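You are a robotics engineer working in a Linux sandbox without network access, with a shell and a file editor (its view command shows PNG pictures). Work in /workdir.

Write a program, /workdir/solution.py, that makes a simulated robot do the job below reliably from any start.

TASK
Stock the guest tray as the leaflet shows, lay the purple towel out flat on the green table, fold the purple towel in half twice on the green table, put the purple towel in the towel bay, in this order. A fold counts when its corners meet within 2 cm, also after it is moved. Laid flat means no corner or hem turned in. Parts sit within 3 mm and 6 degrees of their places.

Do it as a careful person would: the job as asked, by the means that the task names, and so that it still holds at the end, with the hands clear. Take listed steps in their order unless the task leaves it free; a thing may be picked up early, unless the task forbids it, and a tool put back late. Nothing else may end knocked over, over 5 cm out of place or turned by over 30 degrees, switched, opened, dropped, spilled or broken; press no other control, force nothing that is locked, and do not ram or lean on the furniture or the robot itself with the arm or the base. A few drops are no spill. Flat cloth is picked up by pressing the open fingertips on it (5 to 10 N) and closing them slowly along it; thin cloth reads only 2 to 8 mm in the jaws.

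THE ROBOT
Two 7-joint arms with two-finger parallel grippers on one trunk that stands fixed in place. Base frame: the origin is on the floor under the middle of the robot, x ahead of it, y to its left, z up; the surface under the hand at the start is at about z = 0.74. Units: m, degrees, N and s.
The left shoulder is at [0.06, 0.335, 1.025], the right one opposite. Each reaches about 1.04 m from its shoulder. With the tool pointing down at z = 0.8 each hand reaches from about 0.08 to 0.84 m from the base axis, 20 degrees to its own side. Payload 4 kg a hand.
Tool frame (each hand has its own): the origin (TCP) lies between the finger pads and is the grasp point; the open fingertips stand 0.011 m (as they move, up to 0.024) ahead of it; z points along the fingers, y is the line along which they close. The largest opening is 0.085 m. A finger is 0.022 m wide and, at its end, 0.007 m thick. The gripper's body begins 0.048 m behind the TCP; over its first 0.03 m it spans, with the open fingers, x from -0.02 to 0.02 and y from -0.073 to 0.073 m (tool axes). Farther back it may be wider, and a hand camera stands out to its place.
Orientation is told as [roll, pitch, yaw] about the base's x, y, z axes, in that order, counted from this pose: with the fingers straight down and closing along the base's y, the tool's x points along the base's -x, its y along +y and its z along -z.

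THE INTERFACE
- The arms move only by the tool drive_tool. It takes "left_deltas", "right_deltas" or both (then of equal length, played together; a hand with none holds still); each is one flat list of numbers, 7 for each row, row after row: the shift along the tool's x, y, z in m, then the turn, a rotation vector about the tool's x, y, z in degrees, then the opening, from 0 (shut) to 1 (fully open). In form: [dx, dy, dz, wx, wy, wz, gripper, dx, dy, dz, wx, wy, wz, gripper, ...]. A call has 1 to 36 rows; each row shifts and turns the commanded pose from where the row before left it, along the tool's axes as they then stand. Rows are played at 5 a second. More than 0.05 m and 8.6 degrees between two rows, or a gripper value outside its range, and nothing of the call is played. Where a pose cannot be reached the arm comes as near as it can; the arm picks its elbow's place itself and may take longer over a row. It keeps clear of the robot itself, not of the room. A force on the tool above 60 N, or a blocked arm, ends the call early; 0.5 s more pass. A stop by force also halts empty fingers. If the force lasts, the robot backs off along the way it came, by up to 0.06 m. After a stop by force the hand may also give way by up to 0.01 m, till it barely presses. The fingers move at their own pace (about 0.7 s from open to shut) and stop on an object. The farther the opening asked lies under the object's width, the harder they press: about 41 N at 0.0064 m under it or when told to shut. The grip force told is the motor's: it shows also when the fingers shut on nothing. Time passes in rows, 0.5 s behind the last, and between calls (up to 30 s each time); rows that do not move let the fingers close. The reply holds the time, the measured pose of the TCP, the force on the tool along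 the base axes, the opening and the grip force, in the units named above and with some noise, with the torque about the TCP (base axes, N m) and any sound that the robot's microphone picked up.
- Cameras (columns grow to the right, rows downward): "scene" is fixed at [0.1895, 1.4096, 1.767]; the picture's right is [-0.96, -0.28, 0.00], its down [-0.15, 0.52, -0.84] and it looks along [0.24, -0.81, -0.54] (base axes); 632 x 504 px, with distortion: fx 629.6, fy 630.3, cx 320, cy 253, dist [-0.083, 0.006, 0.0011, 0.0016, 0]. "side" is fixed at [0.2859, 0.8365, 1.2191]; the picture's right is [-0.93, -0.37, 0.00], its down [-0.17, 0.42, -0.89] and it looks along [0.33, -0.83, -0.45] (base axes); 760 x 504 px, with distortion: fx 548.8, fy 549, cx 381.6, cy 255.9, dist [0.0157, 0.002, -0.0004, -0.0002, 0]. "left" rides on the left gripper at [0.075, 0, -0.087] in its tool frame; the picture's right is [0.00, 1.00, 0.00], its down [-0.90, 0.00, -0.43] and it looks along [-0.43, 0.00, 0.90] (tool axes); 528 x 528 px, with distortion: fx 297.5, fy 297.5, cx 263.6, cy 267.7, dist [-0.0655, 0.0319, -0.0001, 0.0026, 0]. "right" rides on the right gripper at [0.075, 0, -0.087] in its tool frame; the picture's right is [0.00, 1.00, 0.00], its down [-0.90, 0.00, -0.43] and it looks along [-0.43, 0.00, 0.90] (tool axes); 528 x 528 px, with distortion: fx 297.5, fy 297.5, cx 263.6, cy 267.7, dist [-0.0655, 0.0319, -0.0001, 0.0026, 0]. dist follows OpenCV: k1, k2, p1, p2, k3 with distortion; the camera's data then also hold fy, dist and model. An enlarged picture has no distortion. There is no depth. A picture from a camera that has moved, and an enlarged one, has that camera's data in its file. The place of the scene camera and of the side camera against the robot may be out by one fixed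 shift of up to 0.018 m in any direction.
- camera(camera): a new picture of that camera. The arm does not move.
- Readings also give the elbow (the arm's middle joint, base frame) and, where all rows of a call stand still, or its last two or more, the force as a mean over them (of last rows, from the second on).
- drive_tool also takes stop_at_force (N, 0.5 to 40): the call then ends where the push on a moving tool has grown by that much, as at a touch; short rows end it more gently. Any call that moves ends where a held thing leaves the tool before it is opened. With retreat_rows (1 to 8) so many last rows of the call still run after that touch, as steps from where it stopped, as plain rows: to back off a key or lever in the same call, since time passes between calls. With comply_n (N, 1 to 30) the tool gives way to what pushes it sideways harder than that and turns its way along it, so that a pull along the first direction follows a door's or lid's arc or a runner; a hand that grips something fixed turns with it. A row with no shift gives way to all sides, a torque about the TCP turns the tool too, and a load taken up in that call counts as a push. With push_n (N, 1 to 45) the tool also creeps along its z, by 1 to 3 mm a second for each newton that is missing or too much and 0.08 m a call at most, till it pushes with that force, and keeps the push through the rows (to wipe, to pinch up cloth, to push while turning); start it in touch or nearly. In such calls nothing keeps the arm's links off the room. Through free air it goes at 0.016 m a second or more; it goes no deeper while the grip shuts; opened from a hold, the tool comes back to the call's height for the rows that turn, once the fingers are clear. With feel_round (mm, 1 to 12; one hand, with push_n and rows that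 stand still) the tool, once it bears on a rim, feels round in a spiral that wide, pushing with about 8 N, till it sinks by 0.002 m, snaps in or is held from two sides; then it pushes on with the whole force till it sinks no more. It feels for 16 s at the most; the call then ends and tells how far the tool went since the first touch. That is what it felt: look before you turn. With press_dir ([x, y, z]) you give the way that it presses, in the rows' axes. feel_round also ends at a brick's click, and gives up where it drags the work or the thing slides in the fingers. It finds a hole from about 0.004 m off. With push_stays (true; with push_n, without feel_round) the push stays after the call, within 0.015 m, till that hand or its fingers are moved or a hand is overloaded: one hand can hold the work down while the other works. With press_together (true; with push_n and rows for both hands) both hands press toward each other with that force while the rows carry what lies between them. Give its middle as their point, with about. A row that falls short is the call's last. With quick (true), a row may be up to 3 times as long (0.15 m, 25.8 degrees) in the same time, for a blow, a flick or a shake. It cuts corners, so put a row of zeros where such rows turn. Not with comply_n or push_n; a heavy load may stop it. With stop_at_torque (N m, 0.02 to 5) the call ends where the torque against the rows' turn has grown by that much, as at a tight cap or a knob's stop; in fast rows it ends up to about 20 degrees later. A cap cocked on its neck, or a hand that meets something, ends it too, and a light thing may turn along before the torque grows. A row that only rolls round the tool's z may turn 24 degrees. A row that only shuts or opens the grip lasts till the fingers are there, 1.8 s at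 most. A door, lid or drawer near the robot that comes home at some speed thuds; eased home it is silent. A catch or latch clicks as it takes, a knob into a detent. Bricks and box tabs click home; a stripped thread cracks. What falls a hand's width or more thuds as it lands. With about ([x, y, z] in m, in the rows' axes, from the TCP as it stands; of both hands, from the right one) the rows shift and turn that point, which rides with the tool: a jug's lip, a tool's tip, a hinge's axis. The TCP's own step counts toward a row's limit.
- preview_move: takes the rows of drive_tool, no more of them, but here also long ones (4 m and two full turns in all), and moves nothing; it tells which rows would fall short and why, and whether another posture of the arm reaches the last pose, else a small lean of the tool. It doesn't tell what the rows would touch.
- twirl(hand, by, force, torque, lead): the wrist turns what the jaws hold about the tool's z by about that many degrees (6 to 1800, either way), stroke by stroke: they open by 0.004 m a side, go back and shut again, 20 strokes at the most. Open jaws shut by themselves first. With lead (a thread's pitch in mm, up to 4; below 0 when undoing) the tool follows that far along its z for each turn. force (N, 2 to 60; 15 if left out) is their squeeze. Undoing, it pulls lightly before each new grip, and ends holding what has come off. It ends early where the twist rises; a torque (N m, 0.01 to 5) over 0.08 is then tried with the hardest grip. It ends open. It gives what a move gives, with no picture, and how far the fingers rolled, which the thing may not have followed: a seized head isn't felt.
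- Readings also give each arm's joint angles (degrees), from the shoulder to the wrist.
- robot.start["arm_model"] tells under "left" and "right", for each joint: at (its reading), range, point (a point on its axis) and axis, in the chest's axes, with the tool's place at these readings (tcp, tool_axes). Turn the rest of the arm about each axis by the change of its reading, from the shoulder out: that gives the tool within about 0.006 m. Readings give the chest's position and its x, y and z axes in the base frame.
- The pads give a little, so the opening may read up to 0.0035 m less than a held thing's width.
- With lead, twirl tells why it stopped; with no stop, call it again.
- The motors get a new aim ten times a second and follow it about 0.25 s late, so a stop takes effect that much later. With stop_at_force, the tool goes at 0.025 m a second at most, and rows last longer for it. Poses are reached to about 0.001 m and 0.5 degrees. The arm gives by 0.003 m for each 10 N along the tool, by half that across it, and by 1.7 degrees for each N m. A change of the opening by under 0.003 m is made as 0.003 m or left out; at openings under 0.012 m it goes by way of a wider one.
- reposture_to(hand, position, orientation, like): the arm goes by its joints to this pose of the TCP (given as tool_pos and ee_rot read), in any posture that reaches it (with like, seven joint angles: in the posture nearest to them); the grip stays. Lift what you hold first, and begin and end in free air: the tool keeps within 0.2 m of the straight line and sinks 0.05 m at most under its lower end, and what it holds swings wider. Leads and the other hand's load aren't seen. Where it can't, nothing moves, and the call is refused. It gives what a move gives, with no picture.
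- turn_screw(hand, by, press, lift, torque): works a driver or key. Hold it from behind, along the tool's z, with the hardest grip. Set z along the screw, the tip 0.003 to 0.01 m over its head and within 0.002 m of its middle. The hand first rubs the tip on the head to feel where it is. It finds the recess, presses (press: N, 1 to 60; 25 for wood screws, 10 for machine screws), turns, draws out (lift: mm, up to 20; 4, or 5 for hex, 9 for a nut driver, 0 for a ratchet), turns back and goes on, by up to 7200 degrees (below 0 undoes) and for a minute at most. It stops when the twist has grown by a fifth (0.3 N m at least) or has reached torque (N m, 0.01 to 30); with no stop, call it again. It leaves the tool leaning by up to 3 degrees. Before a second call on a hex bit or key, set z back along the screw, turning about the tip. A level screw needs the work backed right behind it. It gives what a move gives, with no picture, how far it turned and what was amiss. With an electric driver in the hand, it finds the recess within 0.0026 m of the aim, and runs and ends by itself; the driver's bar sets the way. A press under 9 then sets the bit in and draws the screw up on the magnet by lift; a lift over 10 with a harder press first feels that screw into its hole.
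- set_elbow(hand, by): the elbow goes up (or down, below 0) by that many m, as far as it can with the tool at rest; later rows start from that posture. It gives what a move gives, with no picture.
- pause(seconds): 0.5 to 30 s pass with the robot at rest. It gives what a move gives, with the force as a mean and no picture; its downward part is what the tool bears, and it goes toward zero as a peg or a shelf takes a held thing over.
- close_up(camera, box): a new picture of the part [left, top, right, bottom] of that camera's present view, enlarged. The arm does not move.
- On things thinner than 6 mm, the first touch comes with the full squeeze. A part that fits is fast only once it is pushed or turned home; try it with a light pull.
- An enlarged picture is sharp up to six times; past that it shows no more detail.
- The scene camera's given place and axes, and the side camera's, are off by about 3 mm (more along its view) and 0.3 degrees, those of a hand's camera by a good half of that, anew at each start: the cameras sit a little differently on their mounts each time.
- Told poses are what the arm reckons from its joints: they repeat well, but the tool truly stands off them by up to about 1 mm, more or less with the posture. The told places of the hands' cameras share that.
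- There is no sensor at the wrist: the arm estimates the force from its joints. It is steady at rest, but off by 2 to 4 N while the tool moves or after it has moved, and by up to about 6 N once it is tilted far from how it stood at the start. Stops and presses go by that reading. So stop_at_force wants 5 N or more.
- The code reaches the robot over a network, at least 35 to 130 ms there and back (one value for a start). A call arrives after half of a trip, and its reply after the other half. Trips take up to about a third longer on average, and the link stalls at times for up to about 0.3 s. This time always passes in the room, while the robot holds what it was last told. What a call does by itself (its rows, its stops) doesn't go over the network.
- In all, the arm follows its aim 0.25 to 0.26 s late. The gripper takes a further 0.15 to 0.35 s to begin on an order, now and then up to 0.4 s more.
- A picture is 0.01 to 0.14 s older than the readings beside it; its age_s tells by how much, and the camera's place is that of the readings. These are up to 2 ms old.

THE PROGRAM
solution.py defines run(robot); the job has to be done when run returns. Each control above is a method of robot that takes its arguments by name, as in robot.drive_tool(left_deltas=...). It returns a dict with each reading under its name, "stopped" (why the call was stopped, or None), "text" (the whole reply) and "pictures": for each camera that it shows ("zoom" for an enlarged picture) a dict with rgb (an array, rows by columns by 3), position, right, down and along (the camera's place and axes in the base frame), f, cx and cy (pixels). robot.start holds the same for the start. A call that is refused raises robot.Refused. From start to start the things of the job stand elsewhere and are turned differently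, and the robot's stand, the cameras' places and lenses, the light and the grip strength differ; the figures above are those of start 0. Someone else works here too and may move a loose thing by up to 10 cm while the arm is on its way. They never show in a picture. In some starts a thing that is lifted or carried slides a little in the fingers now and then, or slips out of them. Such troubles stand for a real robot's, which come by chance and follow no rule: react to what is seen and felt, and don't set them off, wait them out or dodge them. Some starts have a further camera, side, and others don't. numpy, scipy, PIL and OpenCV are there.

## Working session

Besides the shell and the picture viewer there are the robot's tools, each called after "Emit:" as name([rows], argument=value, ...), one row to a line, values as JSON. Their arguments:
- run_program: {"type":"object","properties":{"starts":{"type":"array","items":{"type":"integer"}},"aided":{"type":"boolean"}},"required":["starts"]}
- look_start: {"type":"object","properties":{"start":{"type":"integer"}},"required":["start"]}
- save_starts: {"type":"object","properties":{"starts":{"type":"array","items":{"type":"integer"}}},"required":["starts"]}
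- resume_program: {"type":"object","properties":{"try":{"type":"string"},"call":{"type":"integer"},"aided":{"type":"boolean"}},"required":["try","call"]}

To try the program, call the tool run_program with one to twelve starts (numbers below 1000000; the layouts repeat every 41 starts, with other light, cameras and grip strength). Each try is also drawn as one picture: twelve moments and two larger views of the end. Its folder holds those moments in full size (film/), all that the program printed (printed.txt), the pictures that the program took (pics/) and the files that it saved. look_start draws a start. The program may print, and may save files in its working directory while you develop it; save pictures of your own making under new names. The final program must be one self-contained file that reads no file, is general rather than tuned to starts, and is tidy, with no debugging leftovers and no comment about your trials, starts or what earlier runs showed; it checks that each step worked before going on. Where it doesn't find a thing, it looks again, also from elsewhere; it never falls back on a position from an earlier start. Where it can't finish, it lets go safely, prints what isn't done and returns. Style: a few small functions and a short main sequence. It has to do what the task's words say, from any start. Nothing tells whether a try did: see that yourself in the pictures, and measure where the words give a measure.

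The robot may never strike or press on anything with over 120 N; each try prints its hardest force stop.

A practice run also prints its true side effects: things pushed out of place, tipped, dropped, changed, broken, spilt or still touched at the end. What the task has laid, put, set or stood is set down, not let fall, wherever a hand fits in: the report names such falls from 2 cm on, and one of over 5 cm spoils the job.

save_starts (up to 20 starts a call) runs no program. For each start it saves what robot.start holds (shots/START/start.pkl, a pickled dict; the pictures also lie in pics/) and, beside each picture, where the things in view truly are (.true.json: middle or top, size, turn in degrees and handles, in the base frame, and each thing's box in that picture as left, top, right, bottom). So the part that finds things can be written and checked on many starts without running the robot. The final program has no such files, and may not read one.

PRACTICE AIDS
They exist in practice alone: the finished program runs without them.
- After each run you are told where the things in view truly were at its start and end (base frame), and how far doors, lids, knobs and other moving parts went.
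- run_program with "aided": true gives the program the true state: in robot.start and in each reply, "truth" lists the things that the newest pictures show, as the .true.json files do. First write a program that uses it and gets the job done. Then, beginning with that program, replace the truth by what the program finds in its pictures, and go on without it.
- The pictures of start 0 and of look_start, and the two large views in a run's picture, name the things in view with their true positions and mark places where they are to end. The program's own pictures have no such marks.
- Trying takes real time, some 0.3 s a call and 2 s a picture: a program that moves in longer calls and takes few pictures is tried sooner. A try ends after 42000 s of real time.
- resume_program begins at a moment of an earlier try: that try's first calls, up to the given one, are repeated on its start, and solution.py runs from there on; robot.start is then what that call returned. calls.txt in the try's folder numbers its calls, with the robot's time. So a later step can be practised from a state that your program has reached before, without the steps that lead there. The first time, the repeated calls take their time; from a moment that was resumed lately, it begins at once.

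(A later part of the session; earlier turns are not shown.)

```bash
cd /workdir && ls && cat build.sh && wc -l src/*.py && cat src/h_towel.py
```

```text
build.sh
dev
final_044.py
final_056.py
final_072.py
pics
runs
shots
solution.py
src
src_034
src_035
src_036
src_037
src_040
src_041
src_042
src_044
src_050
src_052
src_056
src_062
src_067
src_071
src_072
src_081
src_084
src_086_tuck
start0
view
#!/bin/bash
# dev build: all sources; "./build.sh final" strips the dev lines and files
cd /workdir
if [ "$1" = final ]; then cat $(ls src/*.py | grep -v '/y_') | grep -v '#dev$' > solution.py; else cat src/*.py > solution.py; fi
python3 -c "import solution" && wc -l solution.py
   108 src/a_geometry.py
   158 src/b_motion.py
   112 src/c_shapes.py
   350 src/d_vision.py
   231 src/e_scene.py
   259 src/f_planning.py
   353 src/g_parts.py
   436 src/h_towel.py
    69 src/y_dev.py
    29 src/y_trial.py
     6 src/y_var.py
    64 src/z_main.py
  2175 total

# ---------------------------------------------------------------- the towel

SIDE, LAYER = 0.317, 0.006
BITE = 0.05  # how far the jaws are open when they come down on an edge
OUTSIDE = 0.004  # how far outside an edge the outer finger comes down
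FLAP = 0.045  # how far a pinched edge unrolls when it is let go
CORNER_HOLD = 0.013  # how far from a corner a hem is taken, so that the corner itself is in the jaws
SKEWS = (0.017, -0.002)  # how far the left and the right corner are led to the right in the first fold
EXTRA_LEANS = sorted((max(along, -2 * along) + 3 * abs(across), along, across)
                     for along in range(-30, 41, 5) for across in range(-18, 19, 6))
# The last stations of the fingertips that lay the folded towel down: ahead, aside, height, and the hand's lean.
# Leaning back over the towel lifts the lowest corners, so that they fall with the others; the pull aside smooths it.
STRAIGHT = [(-0.03, 0, 0.045, 10), (0, 0, 0.025, 10)]
SMOOTHING = [(-0.055, 0.018, 0.045, 10), (-0.005, 0.018, 0.025, -25), (0, -0.005, 0.025, -25)]
ALL_LAYERS = 0.0113  # the least that the jaws read when they have a sure hold on four layers
PACKET_HOLDS = ((0.064, 0.024), (0.064, 0), (0.072, 0))  # the bite, and how far from the middle toward the hems
SWERVE = 3  # how far the folded towel turns to the right when it is drawn by a hold beside its middle
PACKET = Shape([prism(175, 100, 0, 0, 120)], [], None, 180)  # the folded towel, hanging from the jaws


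@dataclass
class Outline:
    """The towel from above. Its corners run far left, near left, near right, far right."""
    corners: np.ndarray
    area: float
    rim: np.ndarray

    @property
    def middle(self):
        return self.corners.mean(0)

    @property
    def lengths(self):
        return np.linalg.norm(self.corners - np.roll(self.corners, -1, axis=0), axis=1)

    def ends(self, side):
        return self.corners[side % 4], self.corners[(side + 1) % 4]

    def outward(self, side):
        first, last = self.ends(side)
        return np.cross(unit(last - first), Z)

    def edge(self, point, outward):
        """How far out the towel reaches on a finger's breadth, along the line through a point."""
        near = self.rim[abs((self.rim - point) @ np.cross(Z, outward)) < 0.011]
        return point + outward * ((near - point) @ outward).max()

    def shown_in(self, view, height):
        """Whether the towel still ends here, as far as the view tells."""
        inward = 0.012 * unit(self.middle - self.rim)
        inside, outside = self.rim + Z * height + inward, self.rim + Z * height - inward
        purple = view.coloured(TOWEL_COLOUR)
        seen = view.sees(inside) & view.sees(outside)
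        agree = (sample(purple, view.project(inside)) - sample(purple, view.project(outside)))[seen]
        note('shown', len(agree), round(float(agree.mean()), 2))  #dev
        return agree.sum() >= 0.6 * len(agree)

    def measures(self, depth, width, tolerance):
        """Whether it is a full rectangle of this size."""
        diagonals = np.linalg.norm(self.corners[:2] - self.corners[2:], axis=1)
        return (abs(self.lengths - (depth, width, depth, width)).max() < tolerance and np.ptp(diagonals) < 2 * tolerance
                and abs(self.area - depth * width) < tolerance * (depth + width))


LEFT, NEAR, RIGHT, FAR = range(4)


@dataclass
class Pinch:
    """One hand's hold on an edge of the towel: the outer finger comes down beside it, the inner one on it."""
    hand: Hand
    edge: np.ndarray
    outward: np.ndarray
    sense: int  # on which side the hand's camera is
    width: float
    layers: int = 1

    def tool(self, tips, outward=None, tilt=0):
        """The pose with the shut fingertips at this point."""
        outward = self.outward if outward is None else outward
        return backed(tool_pose(tips, heading(outward) + 90 * self.sense, np.cross(Z, outward) * tilt), tip_ahead(0))

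    @property
    def flap(self):
        """How much of the towel comes into the jaws."""
        return self.width - OUTSIDE

    def closing(self, width):
        """The pose at this opening with the inner finger on its spot and the outer one low over the table."""
        tilt = np.radians(5 * self.layers)
        tilt = min(tilt, 0.003 * self.layers / max(width, 0.001))
        inner = self.edge - self.outward * self.flap + Z * (0.0035 * self.layers)
        middle = inner + (self.outward * np.cos(tilt) - Z * np.sin(tilt)) * width / 2
        return backed(self.tool(middle, tilt=np.degrees(tilt)), tip_ahead(width) - tip_ahead(0))

    @property
    def start(self):
        return self.closing(self.width)


def sharpened(rough, neighbours, rim, reach):
    """Where the two edges meet that run from a rounded corner toward its neighbours, going by their first stretch."""
    corner = rough
    for _ in range(3):
        normals, offsets = [], []
        for neighbour in neighbours:
            along = unit(neighbour - corner)
            across = np.array([-along[1], along[0]])
            ahead, aside = (rim - corner) @ along, (rim - corner) @ across
            near = (0.004 < ahead) & (ahead < reach) & (abs(aside) < 0.007)
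            if near.sum() < 8 or np.ptp(ahead[near]) < 0.005:
                return rough
            slope, offset = np.polyfit(ahead[near], aside[near], 1)
            normals.append(across - slope * along)
            offsets.append(normals[-1] @ corner + offset)
        corner = np.linalg.lstsq(normals, offsets, rcond=None)[0]
    return corner if distance(corner, rough) < 0.008 else rough


def trace(scene, views, height):
    """The outline, in these views, of the towel with its edges at this height."""
    steps = np.arange(-0.3, 0.3, 0.001)
    points = GRID[scene.towel].mean(0) + steps[:, None, None] * X + steps[:, None] * Y + height * Z
    patch = largest(overhead(views, [view.coloured(TOWEL_COLOUR) for view in views], points) > 0.6)
    if patch.sum() < 5000:
        raise Trouble('the towel is not to be seen')
    patch = ndimage.binary_fill_holes(patch)
    rim = points[ndimage.binary_dilation(patch) & ~patch][:, :2]
    hull = cv2.approxPolyDP(cv2.convexHull(np.float32(rim)), 0.001, True)[:, 0]
    rough = np.array(max(itertools.combinations(hull, 4), key=lambda four: cv2.contourArea(np.array(four))), float)
    rough = np.roll(rough, -rough.sum(1).argmax(), axis=0)
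    corners = [sharpened(rough[i], rough[[i - 1, i - 3]], rim, 0.011 + height) for i in range(4)]
    return Outline(np.insert(corners, 2, TABLE, axis=1), patch.sum() * 1e-6, np.insert(rim, 2, TABLE, axis=1))


def look_at_towel(scene, layers):
    """Look down on the towel with both cameras."""
    for _ in range(2):
        if not scene.towel.any():
            raise Trouble('the towel is not to be seen')
        middle = GRID[scene.towel].mean(0)
        for hand in scene.arms.hands:
            over = tool_pose(flat(middle) + (0, 0.145 * hand.side, 1.06), 90 * hand.side)
            travel(scene, hand, within_reach(hand, over), JAWS)
        scene.arms.play()
        views = [scene.look(hand) for hand in scene.arms.hands]
        scene.map_table(views)
        if scene.towel.any() and distance(GRID[scene.towel].mean(0), middle) < 0.06:
            break
    outline = trace(scene, views, LAYER * layers)
    tnote('look', outline, views)  #dev
    return outline


def together(goals, stride=0.02):
    """Queue straight moves that the hands begin and end together."""
    rows = max(len(hand.path(hand.aim, hand.yaw, goal, stride)[0]) for hand, goal in goals.items())
    for hand, goal in goals.items():
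        hand.go(goal, rows=rows)


def take(scene, pinches, outline=None):
    """Press the open fingertips down, and draw the outer finger in while the inner one holds still."""
    for pinch in pinches:
        travel(scene, pinch.hand, backed(pinch.start, 0.06), pinch.width)
    scene.arms.play()
    for pinch in pinches:
        pinch.hand.arrive()
    if outline and not outline.shown_in(scene.look(pinch.hand), LAYER * pinch.layers):
        raise Trouble('the towel is no longer where it was')
    together({pinch.hand: moved(pinch.start, 0.002 * Z) for pinch in pinches})
    scene.arms.play()
    for pinch in pinches:
        widths = pinch.width * np.clip(np.arange(13, -4, -1) / 11, 0, 1)
        offset = pinch.hand.aim @ inverse(pinch.start)
        for leading, width in zip(widths[1:], widths):
            pinch.hand.step(offset @ pinch.closing((leading + width) / 2), width)
    scene.arms.play(push_n=7)
    tnote('pinched', [(p.hand.name, p.hand.reading('width'), 'G%.1f' % p.hand.reading('grip_force'), p.hand.reading('force'), np.round(p.hand.aim[:3, 3], 4), round((p.edge - place(p.hand.aim, 0.024 * Z)) @ p.outward, 4), p.hand.reading('joint angles')) for p in pinches])  #dev
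    for pinch in pinches:
        if not min(0.0026 * pinch.layers, 0.008) < pinch.hand.reading('width') < 0.012 + 0.003 * pinch.layers:
            raise Trouble('the fingers missed the towel')


def let_go(scene, hands, *strokes):
    """Open the jaws in strokes, each a shift of the hands and an opening, and rise."""
    for hand in hands:
        for shift, width in strokes:
            start, opening = hand.aim, max(hand.opening, hand.reading('width'))
            for part in (1 / 4, 2 / 4, 3 / 4, 1, 1):
                hand.step(within_reach(hand, moved(start, shift * part)), opening + (width - opening) * part)
        for rise, stride in ((0.03, 0.01), (0.05, 0.025)):
            hand.go(within_reach(hand, moved(hand.aim, rise * Z)), stride=stride)
    scene.arms.play()
    tnote('let go')  #dev


def unroll(scene, hands, onward):
    """Let go of an edge that has been turned over: it is curled up in the jaws, and has to unroll onward."""
    let_go(scene, hands, (-0.018 * onward, 0.043), (0.045 * onward + 0.004 * Z, 0.06))


def hem_pinches(scene, outline, side, insets, width):
    """Both hands' holds on the near or far hem, so far from its left and right end."""
    ends = sorted(outline.ends(side), key=lambda corner: -corner[1])
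    along, outward = unit(ends[0] - ends[1]), outline.outward(side)
    facing = int(np.sign(outward[0]))
    return [Pinch(hand, outline.edge(end - along * inset * hand.side, outward), outward, hand.side * facing, width)
            for hand, end, inset in zip(scene.arms.hands, ends, insets)]


def flat_spot(scene):
    """The pose of the square of table where the spread towel has most room and both hands reach it."""
    free = scene.table
    for thing in (scene.tray, scene.board, scene.leaflet):
        free = free & ~thing.covers(GRID)
    room = np.minimum(ndimage.distance_transform_edt(free) * CELL, 0.035)
    room += 0.1 * np.minimum(ndimage.distance_transform_edt(~scene.tray.covers(GRID)) * CELL, 0.1)
    middles, best = GRID[::2, ::2].reshape(-1, 3), (-np.inf, None)
    square = np.array([turn(Z, yaw) @ (0.5, at, 0) for yaw in range(0, 360, 90) for at in np.arange(-0.5, 0.5, 0.1)]) * SIDE
    for yaw in range(-20, 21, 5):
        worth = on_grid(room, middles[:, None] + square @ turn(Z, yaw).T).min(1) - 1e-4 * abs(yaw) - 0.02 * middles[:, 0]
        for hand in scene.arms.hands:
            far, near = (np.linalg.norm(flat(middles + turn(Z, yaw) @ (ahead, 0.13 * hand.side, 0) - hand.shoulder), axis=1)
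                         for ahead in (0.14, -0.12))
            worth -= np.maximum(far - 0.7, 0) + np.maximum(0.29 - near, 0)
        best = max(best, (worth.max(), pose(middles[worth.argmax()], turn(Z, yaw))), key=by_score)
    note('flat spot', round(best[0], 4), show(best[1]))  #dev
    return best[1]


def draw_out(scene, outline, side, lift):
    """Take the near or far hem with both hands and draw the towel out over the table, if need be after lifting it clear."""
    spot, insets = flat_spot(scene), (0.018, 0.018) if lift else (0.06, 0.014)
    pinches = hem_pinches(scene, outline, side, insets, BITE if lift else 0.047)
    take(scene, pinches)
    span = min(distance(pinches[0].edge, pinches[1].edge) + 0.01, SIDE - sum(insets) - 0.004)
    outward, hanging = spot[:3, 0] * (1 if side == FAR else -1), SIDE - BITE

    def carry(onward, height, stride):
        middle = spot[:3, 3] + outward * (onward - SIDE / 2) + spot[:3, 1] * (insets[1] - insets[0]) / 2 + Z * height
        lean = -90 * max(height - 0.03, 0) * np.sign(outward[0])
        tools = [pinch.tool(middle + spot[:3, 1] * pinch.hand.side * span / 2, outward, lean) for pinch in pinches]
        together({pinch.hand: within_reach(pinch.hand, tool) for pinch, tool in zip(pinches, tools)}, stride)

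    together({pinch.hand: moved(pinch.hand.aim, 0.02 * Z) for pinch in pinches}, 0.01)
    if lift:
        carry(SIDE / 2 + (outline.middle - spot[:3, 3]) @ outward, hanging + 0.03, 0.025)
        carry(-0.015, hanging + 0.03, 0.025)
        carry(-0.015, hanging + 0.01, 0.025)
        carry(hanging - 0.025, 0.03, 0.02)
    carry(hanging, 0.03, 0.012)
    carry(hanging, 0.015, 0.012)
    scene.arms.play()
    tnote('laid')  #dev
    let_go(scene, scene.arms.hands, (0 * Z, 0.05))


def lay_flat(scene):
    """Draw the towel out till it lies flat, and tell its outline. A pleat left at one hem falls out when the other is taken."""
    for attempt, side in enumerate((NEAR, NEAR, FAR, NEAR, FAR, None)):
        outline = look_at_towel(scene, 1)
        if outline.measures(SIDE, SIDE, 0.018):
            return outline
        if side:
            draw_out(scene, outline, side, lift=attempt > 0)
    raise Trouble('the towel does not lie flat')


def turn_over(scene, pinches, targets, height):
    """Carry the pinched edge in an arc, till the fingertips stand over the targets at this height."""
    starts = [place(pinch.hand.aim, tip_ahead(0) * Z) for pinch in pinches]
    for angle in np.linspace(0, np.pi, 17)[1:]:
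        part, rise = (1 - np.cos(angle)) / 2, Z * (0.105 * np.sin(angle) + height)
        together({pinch.hand: pinch.tool(start + ((target - start) * part + rise) * angle / np.pi)
                  for pinch, start, target in zip(pinches, starts, targets)}, 0.04)
    scene.arms.play()
    tnote('turned')  #dev


def fold_toward(scene):
    """The first fold, once the towel lies flat: both hands lay the far hem on the near one.

    The upper layer goes a little to the right, since it gains on the lower one in the second fold.
    """
    outline = lay_flat(scene)
    scene.hem = outline.ends(NEAR)
    pinches = hem_pinches(scene, outline, FAR, (CORNER_HOLD, CORNER_HOLD), BITE)
    take(scene, pinches, outline)
    onward = outline.outward(NEAR)
    right = np.cross(Z, onward)
    targets = [corner - onward * FLAP + right * (CORNER_HOLD * hand.side + skew)
               for hand, corner, skew in zip(scene.arms.hands, outline.ends(NEAR), SKEWS)]
    turn_over(scene, pinches, targets, 0.022)
    unroll(scene, scene.arms.hands, onward)


def ease(obstacles, pinch, tools):
    """How well a hand gets to these poses: clear of everything, and well within its reach."""
    points = hand_points(round(1000 * pinch.width))
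    gap = min(min(obstacles.gaps(place(tool, points))[1:], default=1) for tool in tools)
    _, spans, _, _, windings = zip(*map(pinch.hand.posture, tools))
    strain = 0.1 * max(max(spans) - 0.66, 0) + 1e-4 * max(np.abs(windings).max() - 120, 0)
    return min(gap, 0.02) - strain - sum(not pinch.hand.reaches(tool) for tool in tools)


def near_corners(outline, hem):
    """Where the near corners of the folded strip lie, going by its outline and by where the lower hem lay before."""
    if max(np.linalg.norm(outline.rim - corner, axis=1).min() for corner in hem) > 0.018:
        hem = outline.ends(NEAR)
    leftward = unit(hem[0] - hem[1])
    onward = np.cross(Z, leftward)
    for corner, outward in zip(hem, (leftward, -leftward)):
        overhang = (outline.edge(corner - 0.025 * outward, onward) - corner) @ onward
        yield outline.edge(corner - 0.022 * onward, outward) + onward * (0.022 + min(overhang, overhang / 2))


def fold_across(scene):
    """The second fold: one hand lays the left end on the right one, so that the near corners meet."""
    outline = look_at_towel(scene, 2)
    if not outline.measures(SIDE / 2, SIDE, 0.04):
        raise Trouble('the towel is not folded in half')
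    left, right = near_corners(outline, scene.hem)
    outward = unit(left - right)
    onward = np.cross(Z, outward)
    edge = outline.edge(left - onward * 0.067, outward)
    target = edge - outward * ((2 * edge - left - right) @ outward - FLAP + 0.006) - onward * 0.004
    options = [Pinch(hand, edge, outward, sense, BITE, 2) for hand in scene.arms.hands for sense in (1, -1)]
    obstacles = Obstacles(scene)
    pinch = max(options, key=lambda option: ease(obstacles, option, [option.start, option.tool(target + 0.03 * Z)]))
    note('AIM', mm([left, right, edge, target]), pinch.hand.name, pinch.sense)  #dev
    park(scene, pinch.hand.other)
    take(scene, [pinch], outline)
    turn_over(scene, [pinch], [target], 0.034)
    unroll(scene, [pinch.hand], -outward)


def laying(pinch, outline, tips, outward, ending):
    """The poses that lay the hanging towel down till the fingertips are over a point, and what their leans cost."""
    hanging = (pinch.edge - outline.edge(pinch.edge, -pinch.outward)) @ pinch.outward - pinch.flap
    ahead, aside, *_ = ending[0]
    stations = [(ahead + 0.03 - hanging, aside, hanging + clearance, 10) for clearance in (0.05, 0.02)] + ending
    sideways, yaw, way, cost = np.cross(Z, outward), heading(outward) + 90 * pinch.sense, [], 0
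    for ahead, aside, height, lean in stations:
        at = tips + outward * ahead + sideways * aside + Z * height
        for awkwardness, along, across in EXTRA_LEANS:
            tool = backed(tool_pose(at, yaw, (lean + along) * sideways + across * outward), tip_ahead(0))
            if pinch.hand.reaches(tool):
                break
        way.append(tool)
        cost += (5 if lean < 0 else 1) * awkwardness
    return way, cost


def plan_stowing(scene, outline, bite, aside):
    """The best hold on the folded towel's open end, the way it then points in the bay, and the poses that lay it there."""
    hand, obstacles = scene.arms.right, Obstacles(scene)
    outward = unit(np.mean(outline.ends(RIGHT), axis=0) - np.mean(outline.ends(LEFT), axis=0))
    edge = outline.edge(outline.middle + aside * outline.outward(NEAR), outward)
    options = []
    for sense, quarter in itertools.product((1, -1), range(4)):
        pinch = Pinch(hand, edge, outward, sense, bite, 4)
        tips = (edge - outward * (pinch.flap - 0.002) - outline.middle) @ turn(Z, heading(outward))
        laid = scene.bay @ pose(rotation=turn(Z, 90 * quarter + SWERVE))
        way, leaning = laying(pinch, outline, place(laid, tips), laid[:3, 0], SMOOTHING)
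        turning = abs(hand.unwound(way[0]) - hand.unwound(pinch.start))
        options.append((ease(obstacles, pinch, [pinch.start, *way]) - 2e-5 * turning - 5e-5 * leaning, pinch, laid[:3, 0], way))
    note('stow options', [round(float(o[0]), 4) for o in options], [np.int32(yaw_and_lean(t)[1] @ pose(rotation=turn(Z, heading(max(options, key=by_score)[2])))[:3, :2]).tolist() for t in max(options, key=by_score)[3]])  #dev
    return max(options, key=by_score)[1:]


def lies_in_bay(scene):
    """Look down on the bay, find the tray again, and tell whether the towel lies within the bay's walls."""
    hand, middle = scene.arms.right, scene.bay[:3, 3]
    travel(scene, hand, within_reach(hand, tool_pose(middle + 0.28 * Z, heading(middle - hand.shoulder))), JAWS).arrive()
    view = scene.look(hand)
    sight_tray(scene, view, BAY)
    if sample(view.coloured(TOWEL_COLOUR), view.project(place(scene.bay, loop(150, 150, 40, 15)))).mean() < 0.3:
        return False
    scene.map_table([view])
    outline = trace(scene, [view], 0.03)
    tnote('stowed', outline, [view])  #dev
    note('in bay', mm(place(inverse(scene.bay), outline.rim).min(0)), mm(place(inverse(scene.bay), outline.rim).max(0)))  #dev
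    if abs(place(inverse(scene.bay), outline.rim)).max() > 0.11:
        raise Trouble('the towel lies over the wall of the bay')
    return True


def let_packet_go(scene, pinch, outward):
    """Open the jaws with the inner finger at rest, so that the layers unroll without being drawn along."""
    let_go(scene, [pinch.hand], (outward * (pinch.width - pinch.hand.reading('width')) / 2 + 0.005 * Z, pinch.flap))


def lift_packet(scene, hand):
    """Pick the folded towel up, by another hold if the lowest layer is barely held. Tells how to lay it down."""
    for hold in PACKET_HOLDS:
        hold = VAR.get('hold', hold)  #dev
        outline = look_at_towel(scene, 4)
        if not outline.measures(SIDE / 2, SIDE / 2, 0.035):
            raise Trouble('the towel is not folded in half twice')
        pinch, onward, way = plan_stowing(scene, outline, *hold)
        *rising, lowest = laying(pinch, outline, pinch.edge - pinch.outward * pinch.flap, pinch.outward, STRAIGHT)[0]
        park(scene, hand.other)
        take(scene, [pinch], outline)
        hand.go(lowest, stride=0.018)
        if hand.reading('width') > ALL_LAYERS or hold == PACKET_HOLDS[-1]:
            break
        let_packet_go(scene, pinch, pinch.outward)
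    for tool in rising[::-1]:
        hand.go(tool, stride=0.018)
    hand.play()
    tnote('lifted')  #dev
    hand.load, hand.held, scene.towel = Thing('towel', PACKET), np.eye(4), np.zeros_like(scene.towel)
    return pinch, onward, way


def stow(scene):
    """Take the folded towel by its open end, which keeps the layers together, and lay it into the bay spine first."""
    hand = scene.arms.right
    if VAR.get('plan'): trial(scene)  #dev
    park(scene, hand.other)
    if lies_in_bay(scene):
        return
    pinch, onward, way = lift_packet(scene, hand)
    travel(scene, hand, way[0]).play()
    tnote('over')  #dev
    for tool in way[1:]:
        hand.go(tool, stride=0.015)
    hand.play()
    tnote('in', (hand.reading('width'), hand.reading('grip_force'), hand.reading('force')))  #dev
    hand.load = None
    let_packet_go(scene, pinch, onward)
    note('bay', show(scene.bay), 'outward', np.round(onward, 2))  #dev
    if not lies_in_bay(scene):
        raise Trouble('the towel has not reached the bay')
```

```bash
cd /workdir && diff src/h_towel.py src_086_tuck/h_towel.py; diff src/y_dev.py src_086_tuck/y_dev.py; cat dev/sk.py; cat dev/mkvar.py; cat src/y_var.py
```

```text
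163,164c163
< def take(scene, pinches, outline=None):
<     """Press the open fingertips down, and draw the outer finger in while the inner one holds still."""
---
> def hover(scene, pinches):
170,171c169,172
<     if outline and not outline.shown_in(scene.look(pinch.hand), LAYER * pinch.layers):
<         raise Trouble('the towel is no longer where it was')
---
> 
> 
> def draw_in(scene, pinches, rest=0):
>     """Press the open fingertips down, and draw the outer finger in to this opening while the inner one holds still."""
175c176
<         widths = pinch.width * np.clip(np.arange(13, -4, -1) / 11, 0, 1)
---
>         widths = np.clip(pinch.width * np.arange(13, -4, -1) / 11, rest, pinch.width)
179a181,188
> 
> 
> def take(scene, pinches, outline=None):
>     """Pinch up the towel, if it still has this outline."""
>     hover(scene, pinches)
>     if outline and not outline.shown_in(scene.look(pinches[-1].hand), LAYER * pinches[-1].layers):
>         raise Trouble('the towel is no longer where it was')
>     draw_in(scene, pinches)
294c303
<                for hand, corner, skew in zip(scene.arms.hands, outline.ends(NEAR), SKEWS)]
---
>                for hand, corner, skew in zip(scene.arms.hands, outline.ends(NEAR), VAR.get('skews', SKEWS))]
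336a346,386
>     outline = look_at_towel(scene, 4); park(scene, scene.arms.left)  #dev
>     with suppress(Trouble): even_corners(scene, outline, -outward, TABLE)  #dev
> 
> 
> def layer_corners(scene, hand, corner, axes):
>     """Look straight down on the folded towel's corners. Tells where the top one is, and the lower one that stands out most."""
>     tool = tool_pose(corner + 0.15 * Z, heading(corner - hand.shoulder) + 90 * hand.side)
>     travel(scene, hand, within_reach(hand, moved(tool, flat(corner - place(tool, CAMERA_MOUNT)))), JAWS).arrive()
>     view, steps = scene.look(hand), np.arange(-0.06, 0.025, 0.001)
>     points = corner + steps[:, None, None] * axes[0] + steps[:, None] * axes[1]
>     towel = largest(sample(view.coloured(TOWEL_COLOUR), view.project(points)) > 0.5)
>     shade = ndimage.gaussian_filter(sample(view.rgb, view.project(points))[..., 1], 0.7)
>     top = largest(towel & (shade > 0.9 * ndimage.maximum_filter(shade * ndimage.binary_erosion(towel), 7)))
>     upper, *lower = (points[mask][(points[mask] @ weights @ [1, 1]).argmax()]
>                      for mask, weights in ((top, axes.T), (towel, axes.T * (2, 1)), (towel, axes.T * (1, 2))))
>     cnote(view, corner, axes, upper, lower)  #dev
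>     return upper, max(lower, key=lambda point: distance(point, upper))
> 
> 
> def even_corners(scene, outline, open_end, floor):
>     """Tuck in a lower corner of the folded towel for as long as one stands far out from under the top one."""
>     hand, axes = scene.arms.right, np.array([open_end, np.cross(open_end, Z)])
>     corner = flat(max(outline.corners, key=lambda corner: corner @ axes.sum(0))) + Z * (floor + 0.014)
>     for _ in range(3):
>         upper, lower = layer_corners(scene, hand, corner, axes)
>         outward, along = sorted(axes, key=lambda axis: (upper - lower) @ axis)
>         proud = (lower - upper) @ outward
>         if proud < 0.011 or distance(upper, lower) < VAR.get('limit', 0.017):
>             return
>         V = VAR['kinds'][int(DEV['rng'].integers(len(VAR['kinds'])))]; note('TUCK', V)  #dev
>         edge, obstacles = lower - 0.013 * along - V['face'] * outward - 0.007 * Z, Obstacles(scene)
>         options = [Pinch(hand, edge, outward, sense, proud + V['hold'], V['layers']) for sense in (1, -1)]
>         pinch = max(options, key=lambda option: ease(obstacles, option, [option.start]))
>         gap = min(obstacles.gaps(place(pinch.start, hand_points(round(1000 * pinch.width))))[1:], default=1)
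>         note('   ease', round(gap, 4), mm(place(inverse(scene.bay), lower)))  #dev
>         if gap < 0.0005:
>             return
>         hover(scene, [pinch])
>         draw_in(scene, [pinch], pinch.width - proud + V['rest'])
>         note('   pressed', hand.reading('force'), round(place(hand.aim, tip_ahead(hand.opening) * Z)[2] - floor, 4))  #dev
>         let_go(scene, [hand], (0.012 * Z, hand.opening + 0.004))
373,374c423,424
< def lies_in_bay(scene):
<     """Look down on the bay, find the tray again, and tell whether the towel lies within the bay's walls."""
---
> def seen_in_bay(scene):
>     """Look down on the bay and find the tray again. Tells the towel's outline, if it lies within the bay's walls."""
380c430
<         return False
---
>         return None
387c437
<     return True
---
>     return outline
423c473
<     if lies_in_bay(scene):
---
>     if seen_in_bay(scene):
435c485
<     if not lies_in_bay(scene):
---
>     if not (outline := seen_in_bay(scene)):
436a487
>     even_corners(scene, outline, onward, scene.bay[2, 3])
69a70,74
> def cnote(view, corner, axes, upper, lower):  #dev
>     t = [t for t in DEV.get('truth') or [] if t['name'] == 'purple towel' and 'own_corners' in t]  #dev
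>     q = np.array(t[0]['own_corners']) if t else np.zeros((4, 3)); l = max(lower, key=lambda point: distance(point, upper))  #dev
>     note('CORNERS', repr((mm((l - upper) @ axes.T), mm((upper - q[1]) @ axes.T), mm((q - corner) @ axes.T), mm(q[:, 2] - corner[2] + 0.014), round(corner[2], 3), round(angle_between(view.position - corner, Z)))))  #dev
>     pickle.dump(dict(true=q, corner=corner, axes=axes, views=[(np.uint8(np.clip(view.rgb * 200, 0, 255)), view.position, view.matrix, np.packbits(view.free))]), open('c%03d.pkl' % DEV['n'], 'wb'))  #dev
# resume experiment: light strokes on the stowed towel
from mkvar import *
def build(body):
    mk(dict(TOWEL),{},{})
    open('/workdir/solution.py','a').write('''
def state(robot,tag,hand):
    r=robot.camera(camera='right'); T={t['name']:t for t in r['truth']}; t=T['purple towel']
    q=np.array(t['own_corners'])*1000
    if 'o' not in DEV:
        b=T['towel bay']; bay=np.array(b.get('centre') or b.get('top')); d=q.mean(0)/1000-bay; a=heading(d)+45; yaw=b['yaw']
        a=yaw+90*round((a-yaw)/90); DEV['o']=turn(Z,a)@X; DEV['bay']=np.array([*bay[:2],0.745])
    DEV['q']=q; o=DEV['o']; n=np.cross(o,Z); rr=(q-q[2])@np.array([n,o]).T; D=np.linalg.norm(rr[:,None]-rr[None],axis=-1)
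    print(tag,'ABD',' '.join('%3d,%3d'%tuple(np.round(rr[i])) for i in (0,1,3)),'C',np.int32((q[2]-DEV['bay']*1000)@np.array([n,o]).T),'z',np.int32(q[:,2]-745),'top',int(t['top_z']*1000-745),'[%d]'%D.max())
    cv2.imwrite('k_%s.jpg'%tag.replace(' ','_'),r['pictures']['right']['rgb'][...,2::-1])
def stroke(robot,hand,way,width=0,lean=0,stride=0.008,**opt):
    o=DEV['o']; n=np.cross(o,Z); yaw=yaw_and_lean(DEV['home'])[0]
    at=lambda a,b,h: backed(tool_pose(DEV['bay']+(n*a+o*b+Z*h)/1000,yaw,np.cross(Z,o)*lean),tip_ahead(width))
    hand.go(at(*way[0][:2],60),width).play(); hand.go(at(*way[0]),stride=0.008).play(); f=hand.reading('force')
    for w in way[1:]: hand.go(at(*w),stride=stride)
    hand.play(**opt); g=hand.reading('force'); hand.go(at(*way[-1][:2],60),stride=0.012).go(DEV['home'],JAWS).play()
    state(robot,str(way).replace(' ',''),hand); print('      force',f,g)
def snap(robot,tag):
    cv2.imwrite('m%02d_%s.jpg'%(DEV.setdefault('k',0),tag),robot.camera(camera='right')['pictures']['right']['rgb'][...,2::-1]); DEV['k']+=1
def tug(robot,hand,inset=22,bite=45,outer=18,inner=18,pull=(0,15),lift=6,diag=0,gap=5,film=False,down=3,wide=None,onward=0):
    o=DEV['o']; n=np.cross(o,Z); yaw=yaw_and_lean(DEV['home'])[0]; B=DEV['q'][1]/1000
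    d=turn(Z,-diag)@o; yaw=yaw-diag
    edge=flat(B)+Z*0.745+(-n*inset/1000 if not diag else 0)+d*gap/1000
    pin=edge-d*bite/1000+Z*inner/1000
    def at(width,shift=0*Z):
        tilt=np.arctan2((inner-outer)/1000,max(width,0.02))
        mid=pin+(d*np.cos(tilt)-Z*np.sin(tilt))*width/2+shift
        return backed(tool_pose(mid,yaw,np.cross(Z,d)*np.degrees(tilt)),tip_ahead(width))
    w0=bite/1000
    hand.go(at(w0,0.04*Z),w0).play(); hand.go(at(w0),stride=0.008).play(); f=hand.reading('force')
    if film: snap(robot,'down')
    widths=w0*np.clip(np.arange(13,-4,-1)/11,0,1)
    for leading,width in zip(widths[1:],widths): hand.step(at((leading+width)/2),width)
    hand.play(); w=hand.reading('width'); 
    if film: snap(robot,'shut')
    sh=(n*pull[0]+o*pull[1])/1000
    hand.go(at(0,lift/1000*Z),stride=0.004).go(at(0,sh+lift/1000*Z),stride=0.004).play()
    if film: snap(robot,'pulled')
    hand.go(at(0,sh+down/1000*Z),stride=0.004)
    for part in np.array([1,2,3,4,4])/4: width=part*(wide/1000 if wide else w0); hand.step(at(width,sh+down/1000*Z+o*onward/1000*part),width)
    hand.shift(0.04*Z,stride=0.01).go(DEV['home'],JAWS).play()
    state(robot,'tug%d'%DEV.setdefault('t',0),hand); DEV['t']+=1; print('      force',f,'width',w)
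def run(robot):
    arms=Arms.__new__(Arms); arms.robot=robot; arms.latest=robot.start if 'left_tool_pos' in robot.start else robot.pause(seconds=0.5)
    arms.left,arms.right=arms.hands=Hand(arms,'left',1),Hand(arms,'right',-1); hand=arms.right
    hand.go(within_reach(hand,tool_pose(hand.aim[:3,3]+0.08*Z,yaw_and_lean(hand.aim)[0])),JAWS).play(); DEV['home']=hand.aim
    state(robot,'start',hand)
    %s
''' .replace('    %s\n','    '+body+'\n'))
if __name__=='__main__': build(sys.argv[1])
# mkvar.py 'DEV args' 'base dict' start:'dict args' ...  -> src/y_var.py, then builds
import sys,pickle,os
def mk(dev,base,per):
    keys={s:[round(float(v),4) for v in (lambda d:[*d['left_tool_pos'],*d['right_tool_pos']])(pickle.load(open(f'/workdir/shots/{s}/start.pkl','rb')))] for s in per}
    open('/workdir/src/y_var.py','w').write(f'''DEV.update({dev!r})  #dev
VAR = {base!r}  #dev
def choose(scene):  #dev
    per, keys = {per!r}, {keys!r}  #dev
    here = [*scene.arms.latest['left_tool_pos'], *scene.arms.latest['right_tool_pos']]  #dev
    if per: s = min(keys, key=lambda s: distance(keys[s], here)); VAR.update(per[s]); note('VAR', per[s])  #dev
''')
    os.system('/workdir/build.sh')
TOWEL=dict(only=('towel',), film=(), slips=0, flip=False, faults=0, goon=False, attempts=2)
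BASE=dict(inset=0.06,more=0.007,back=0.001,height=0.02,tilt=0,offset=0.01,bite=0.078,shut=0,open=0.06,lead=0.002,skews=(0.018,-0.003))
DEV.update({'only': ('towel',), 'film': (), 'slips': 0, 'flip': False, 'faults': 0, 'goon': False, 'attempts': 2})  #dev
VAR = {}  #dev
def choose(scene):  #dev
    per, keys = {}, {}  #dev
    here = [*scene.arms.latest['left_tool_pos'], *scene.arms.latest['right_tool_pos']]  #dev
    if per: s = min(keys, key=lambda s: distance(keys[s], here)); VAR.update(per[s]); note('VAR', per[s])  #dev
```

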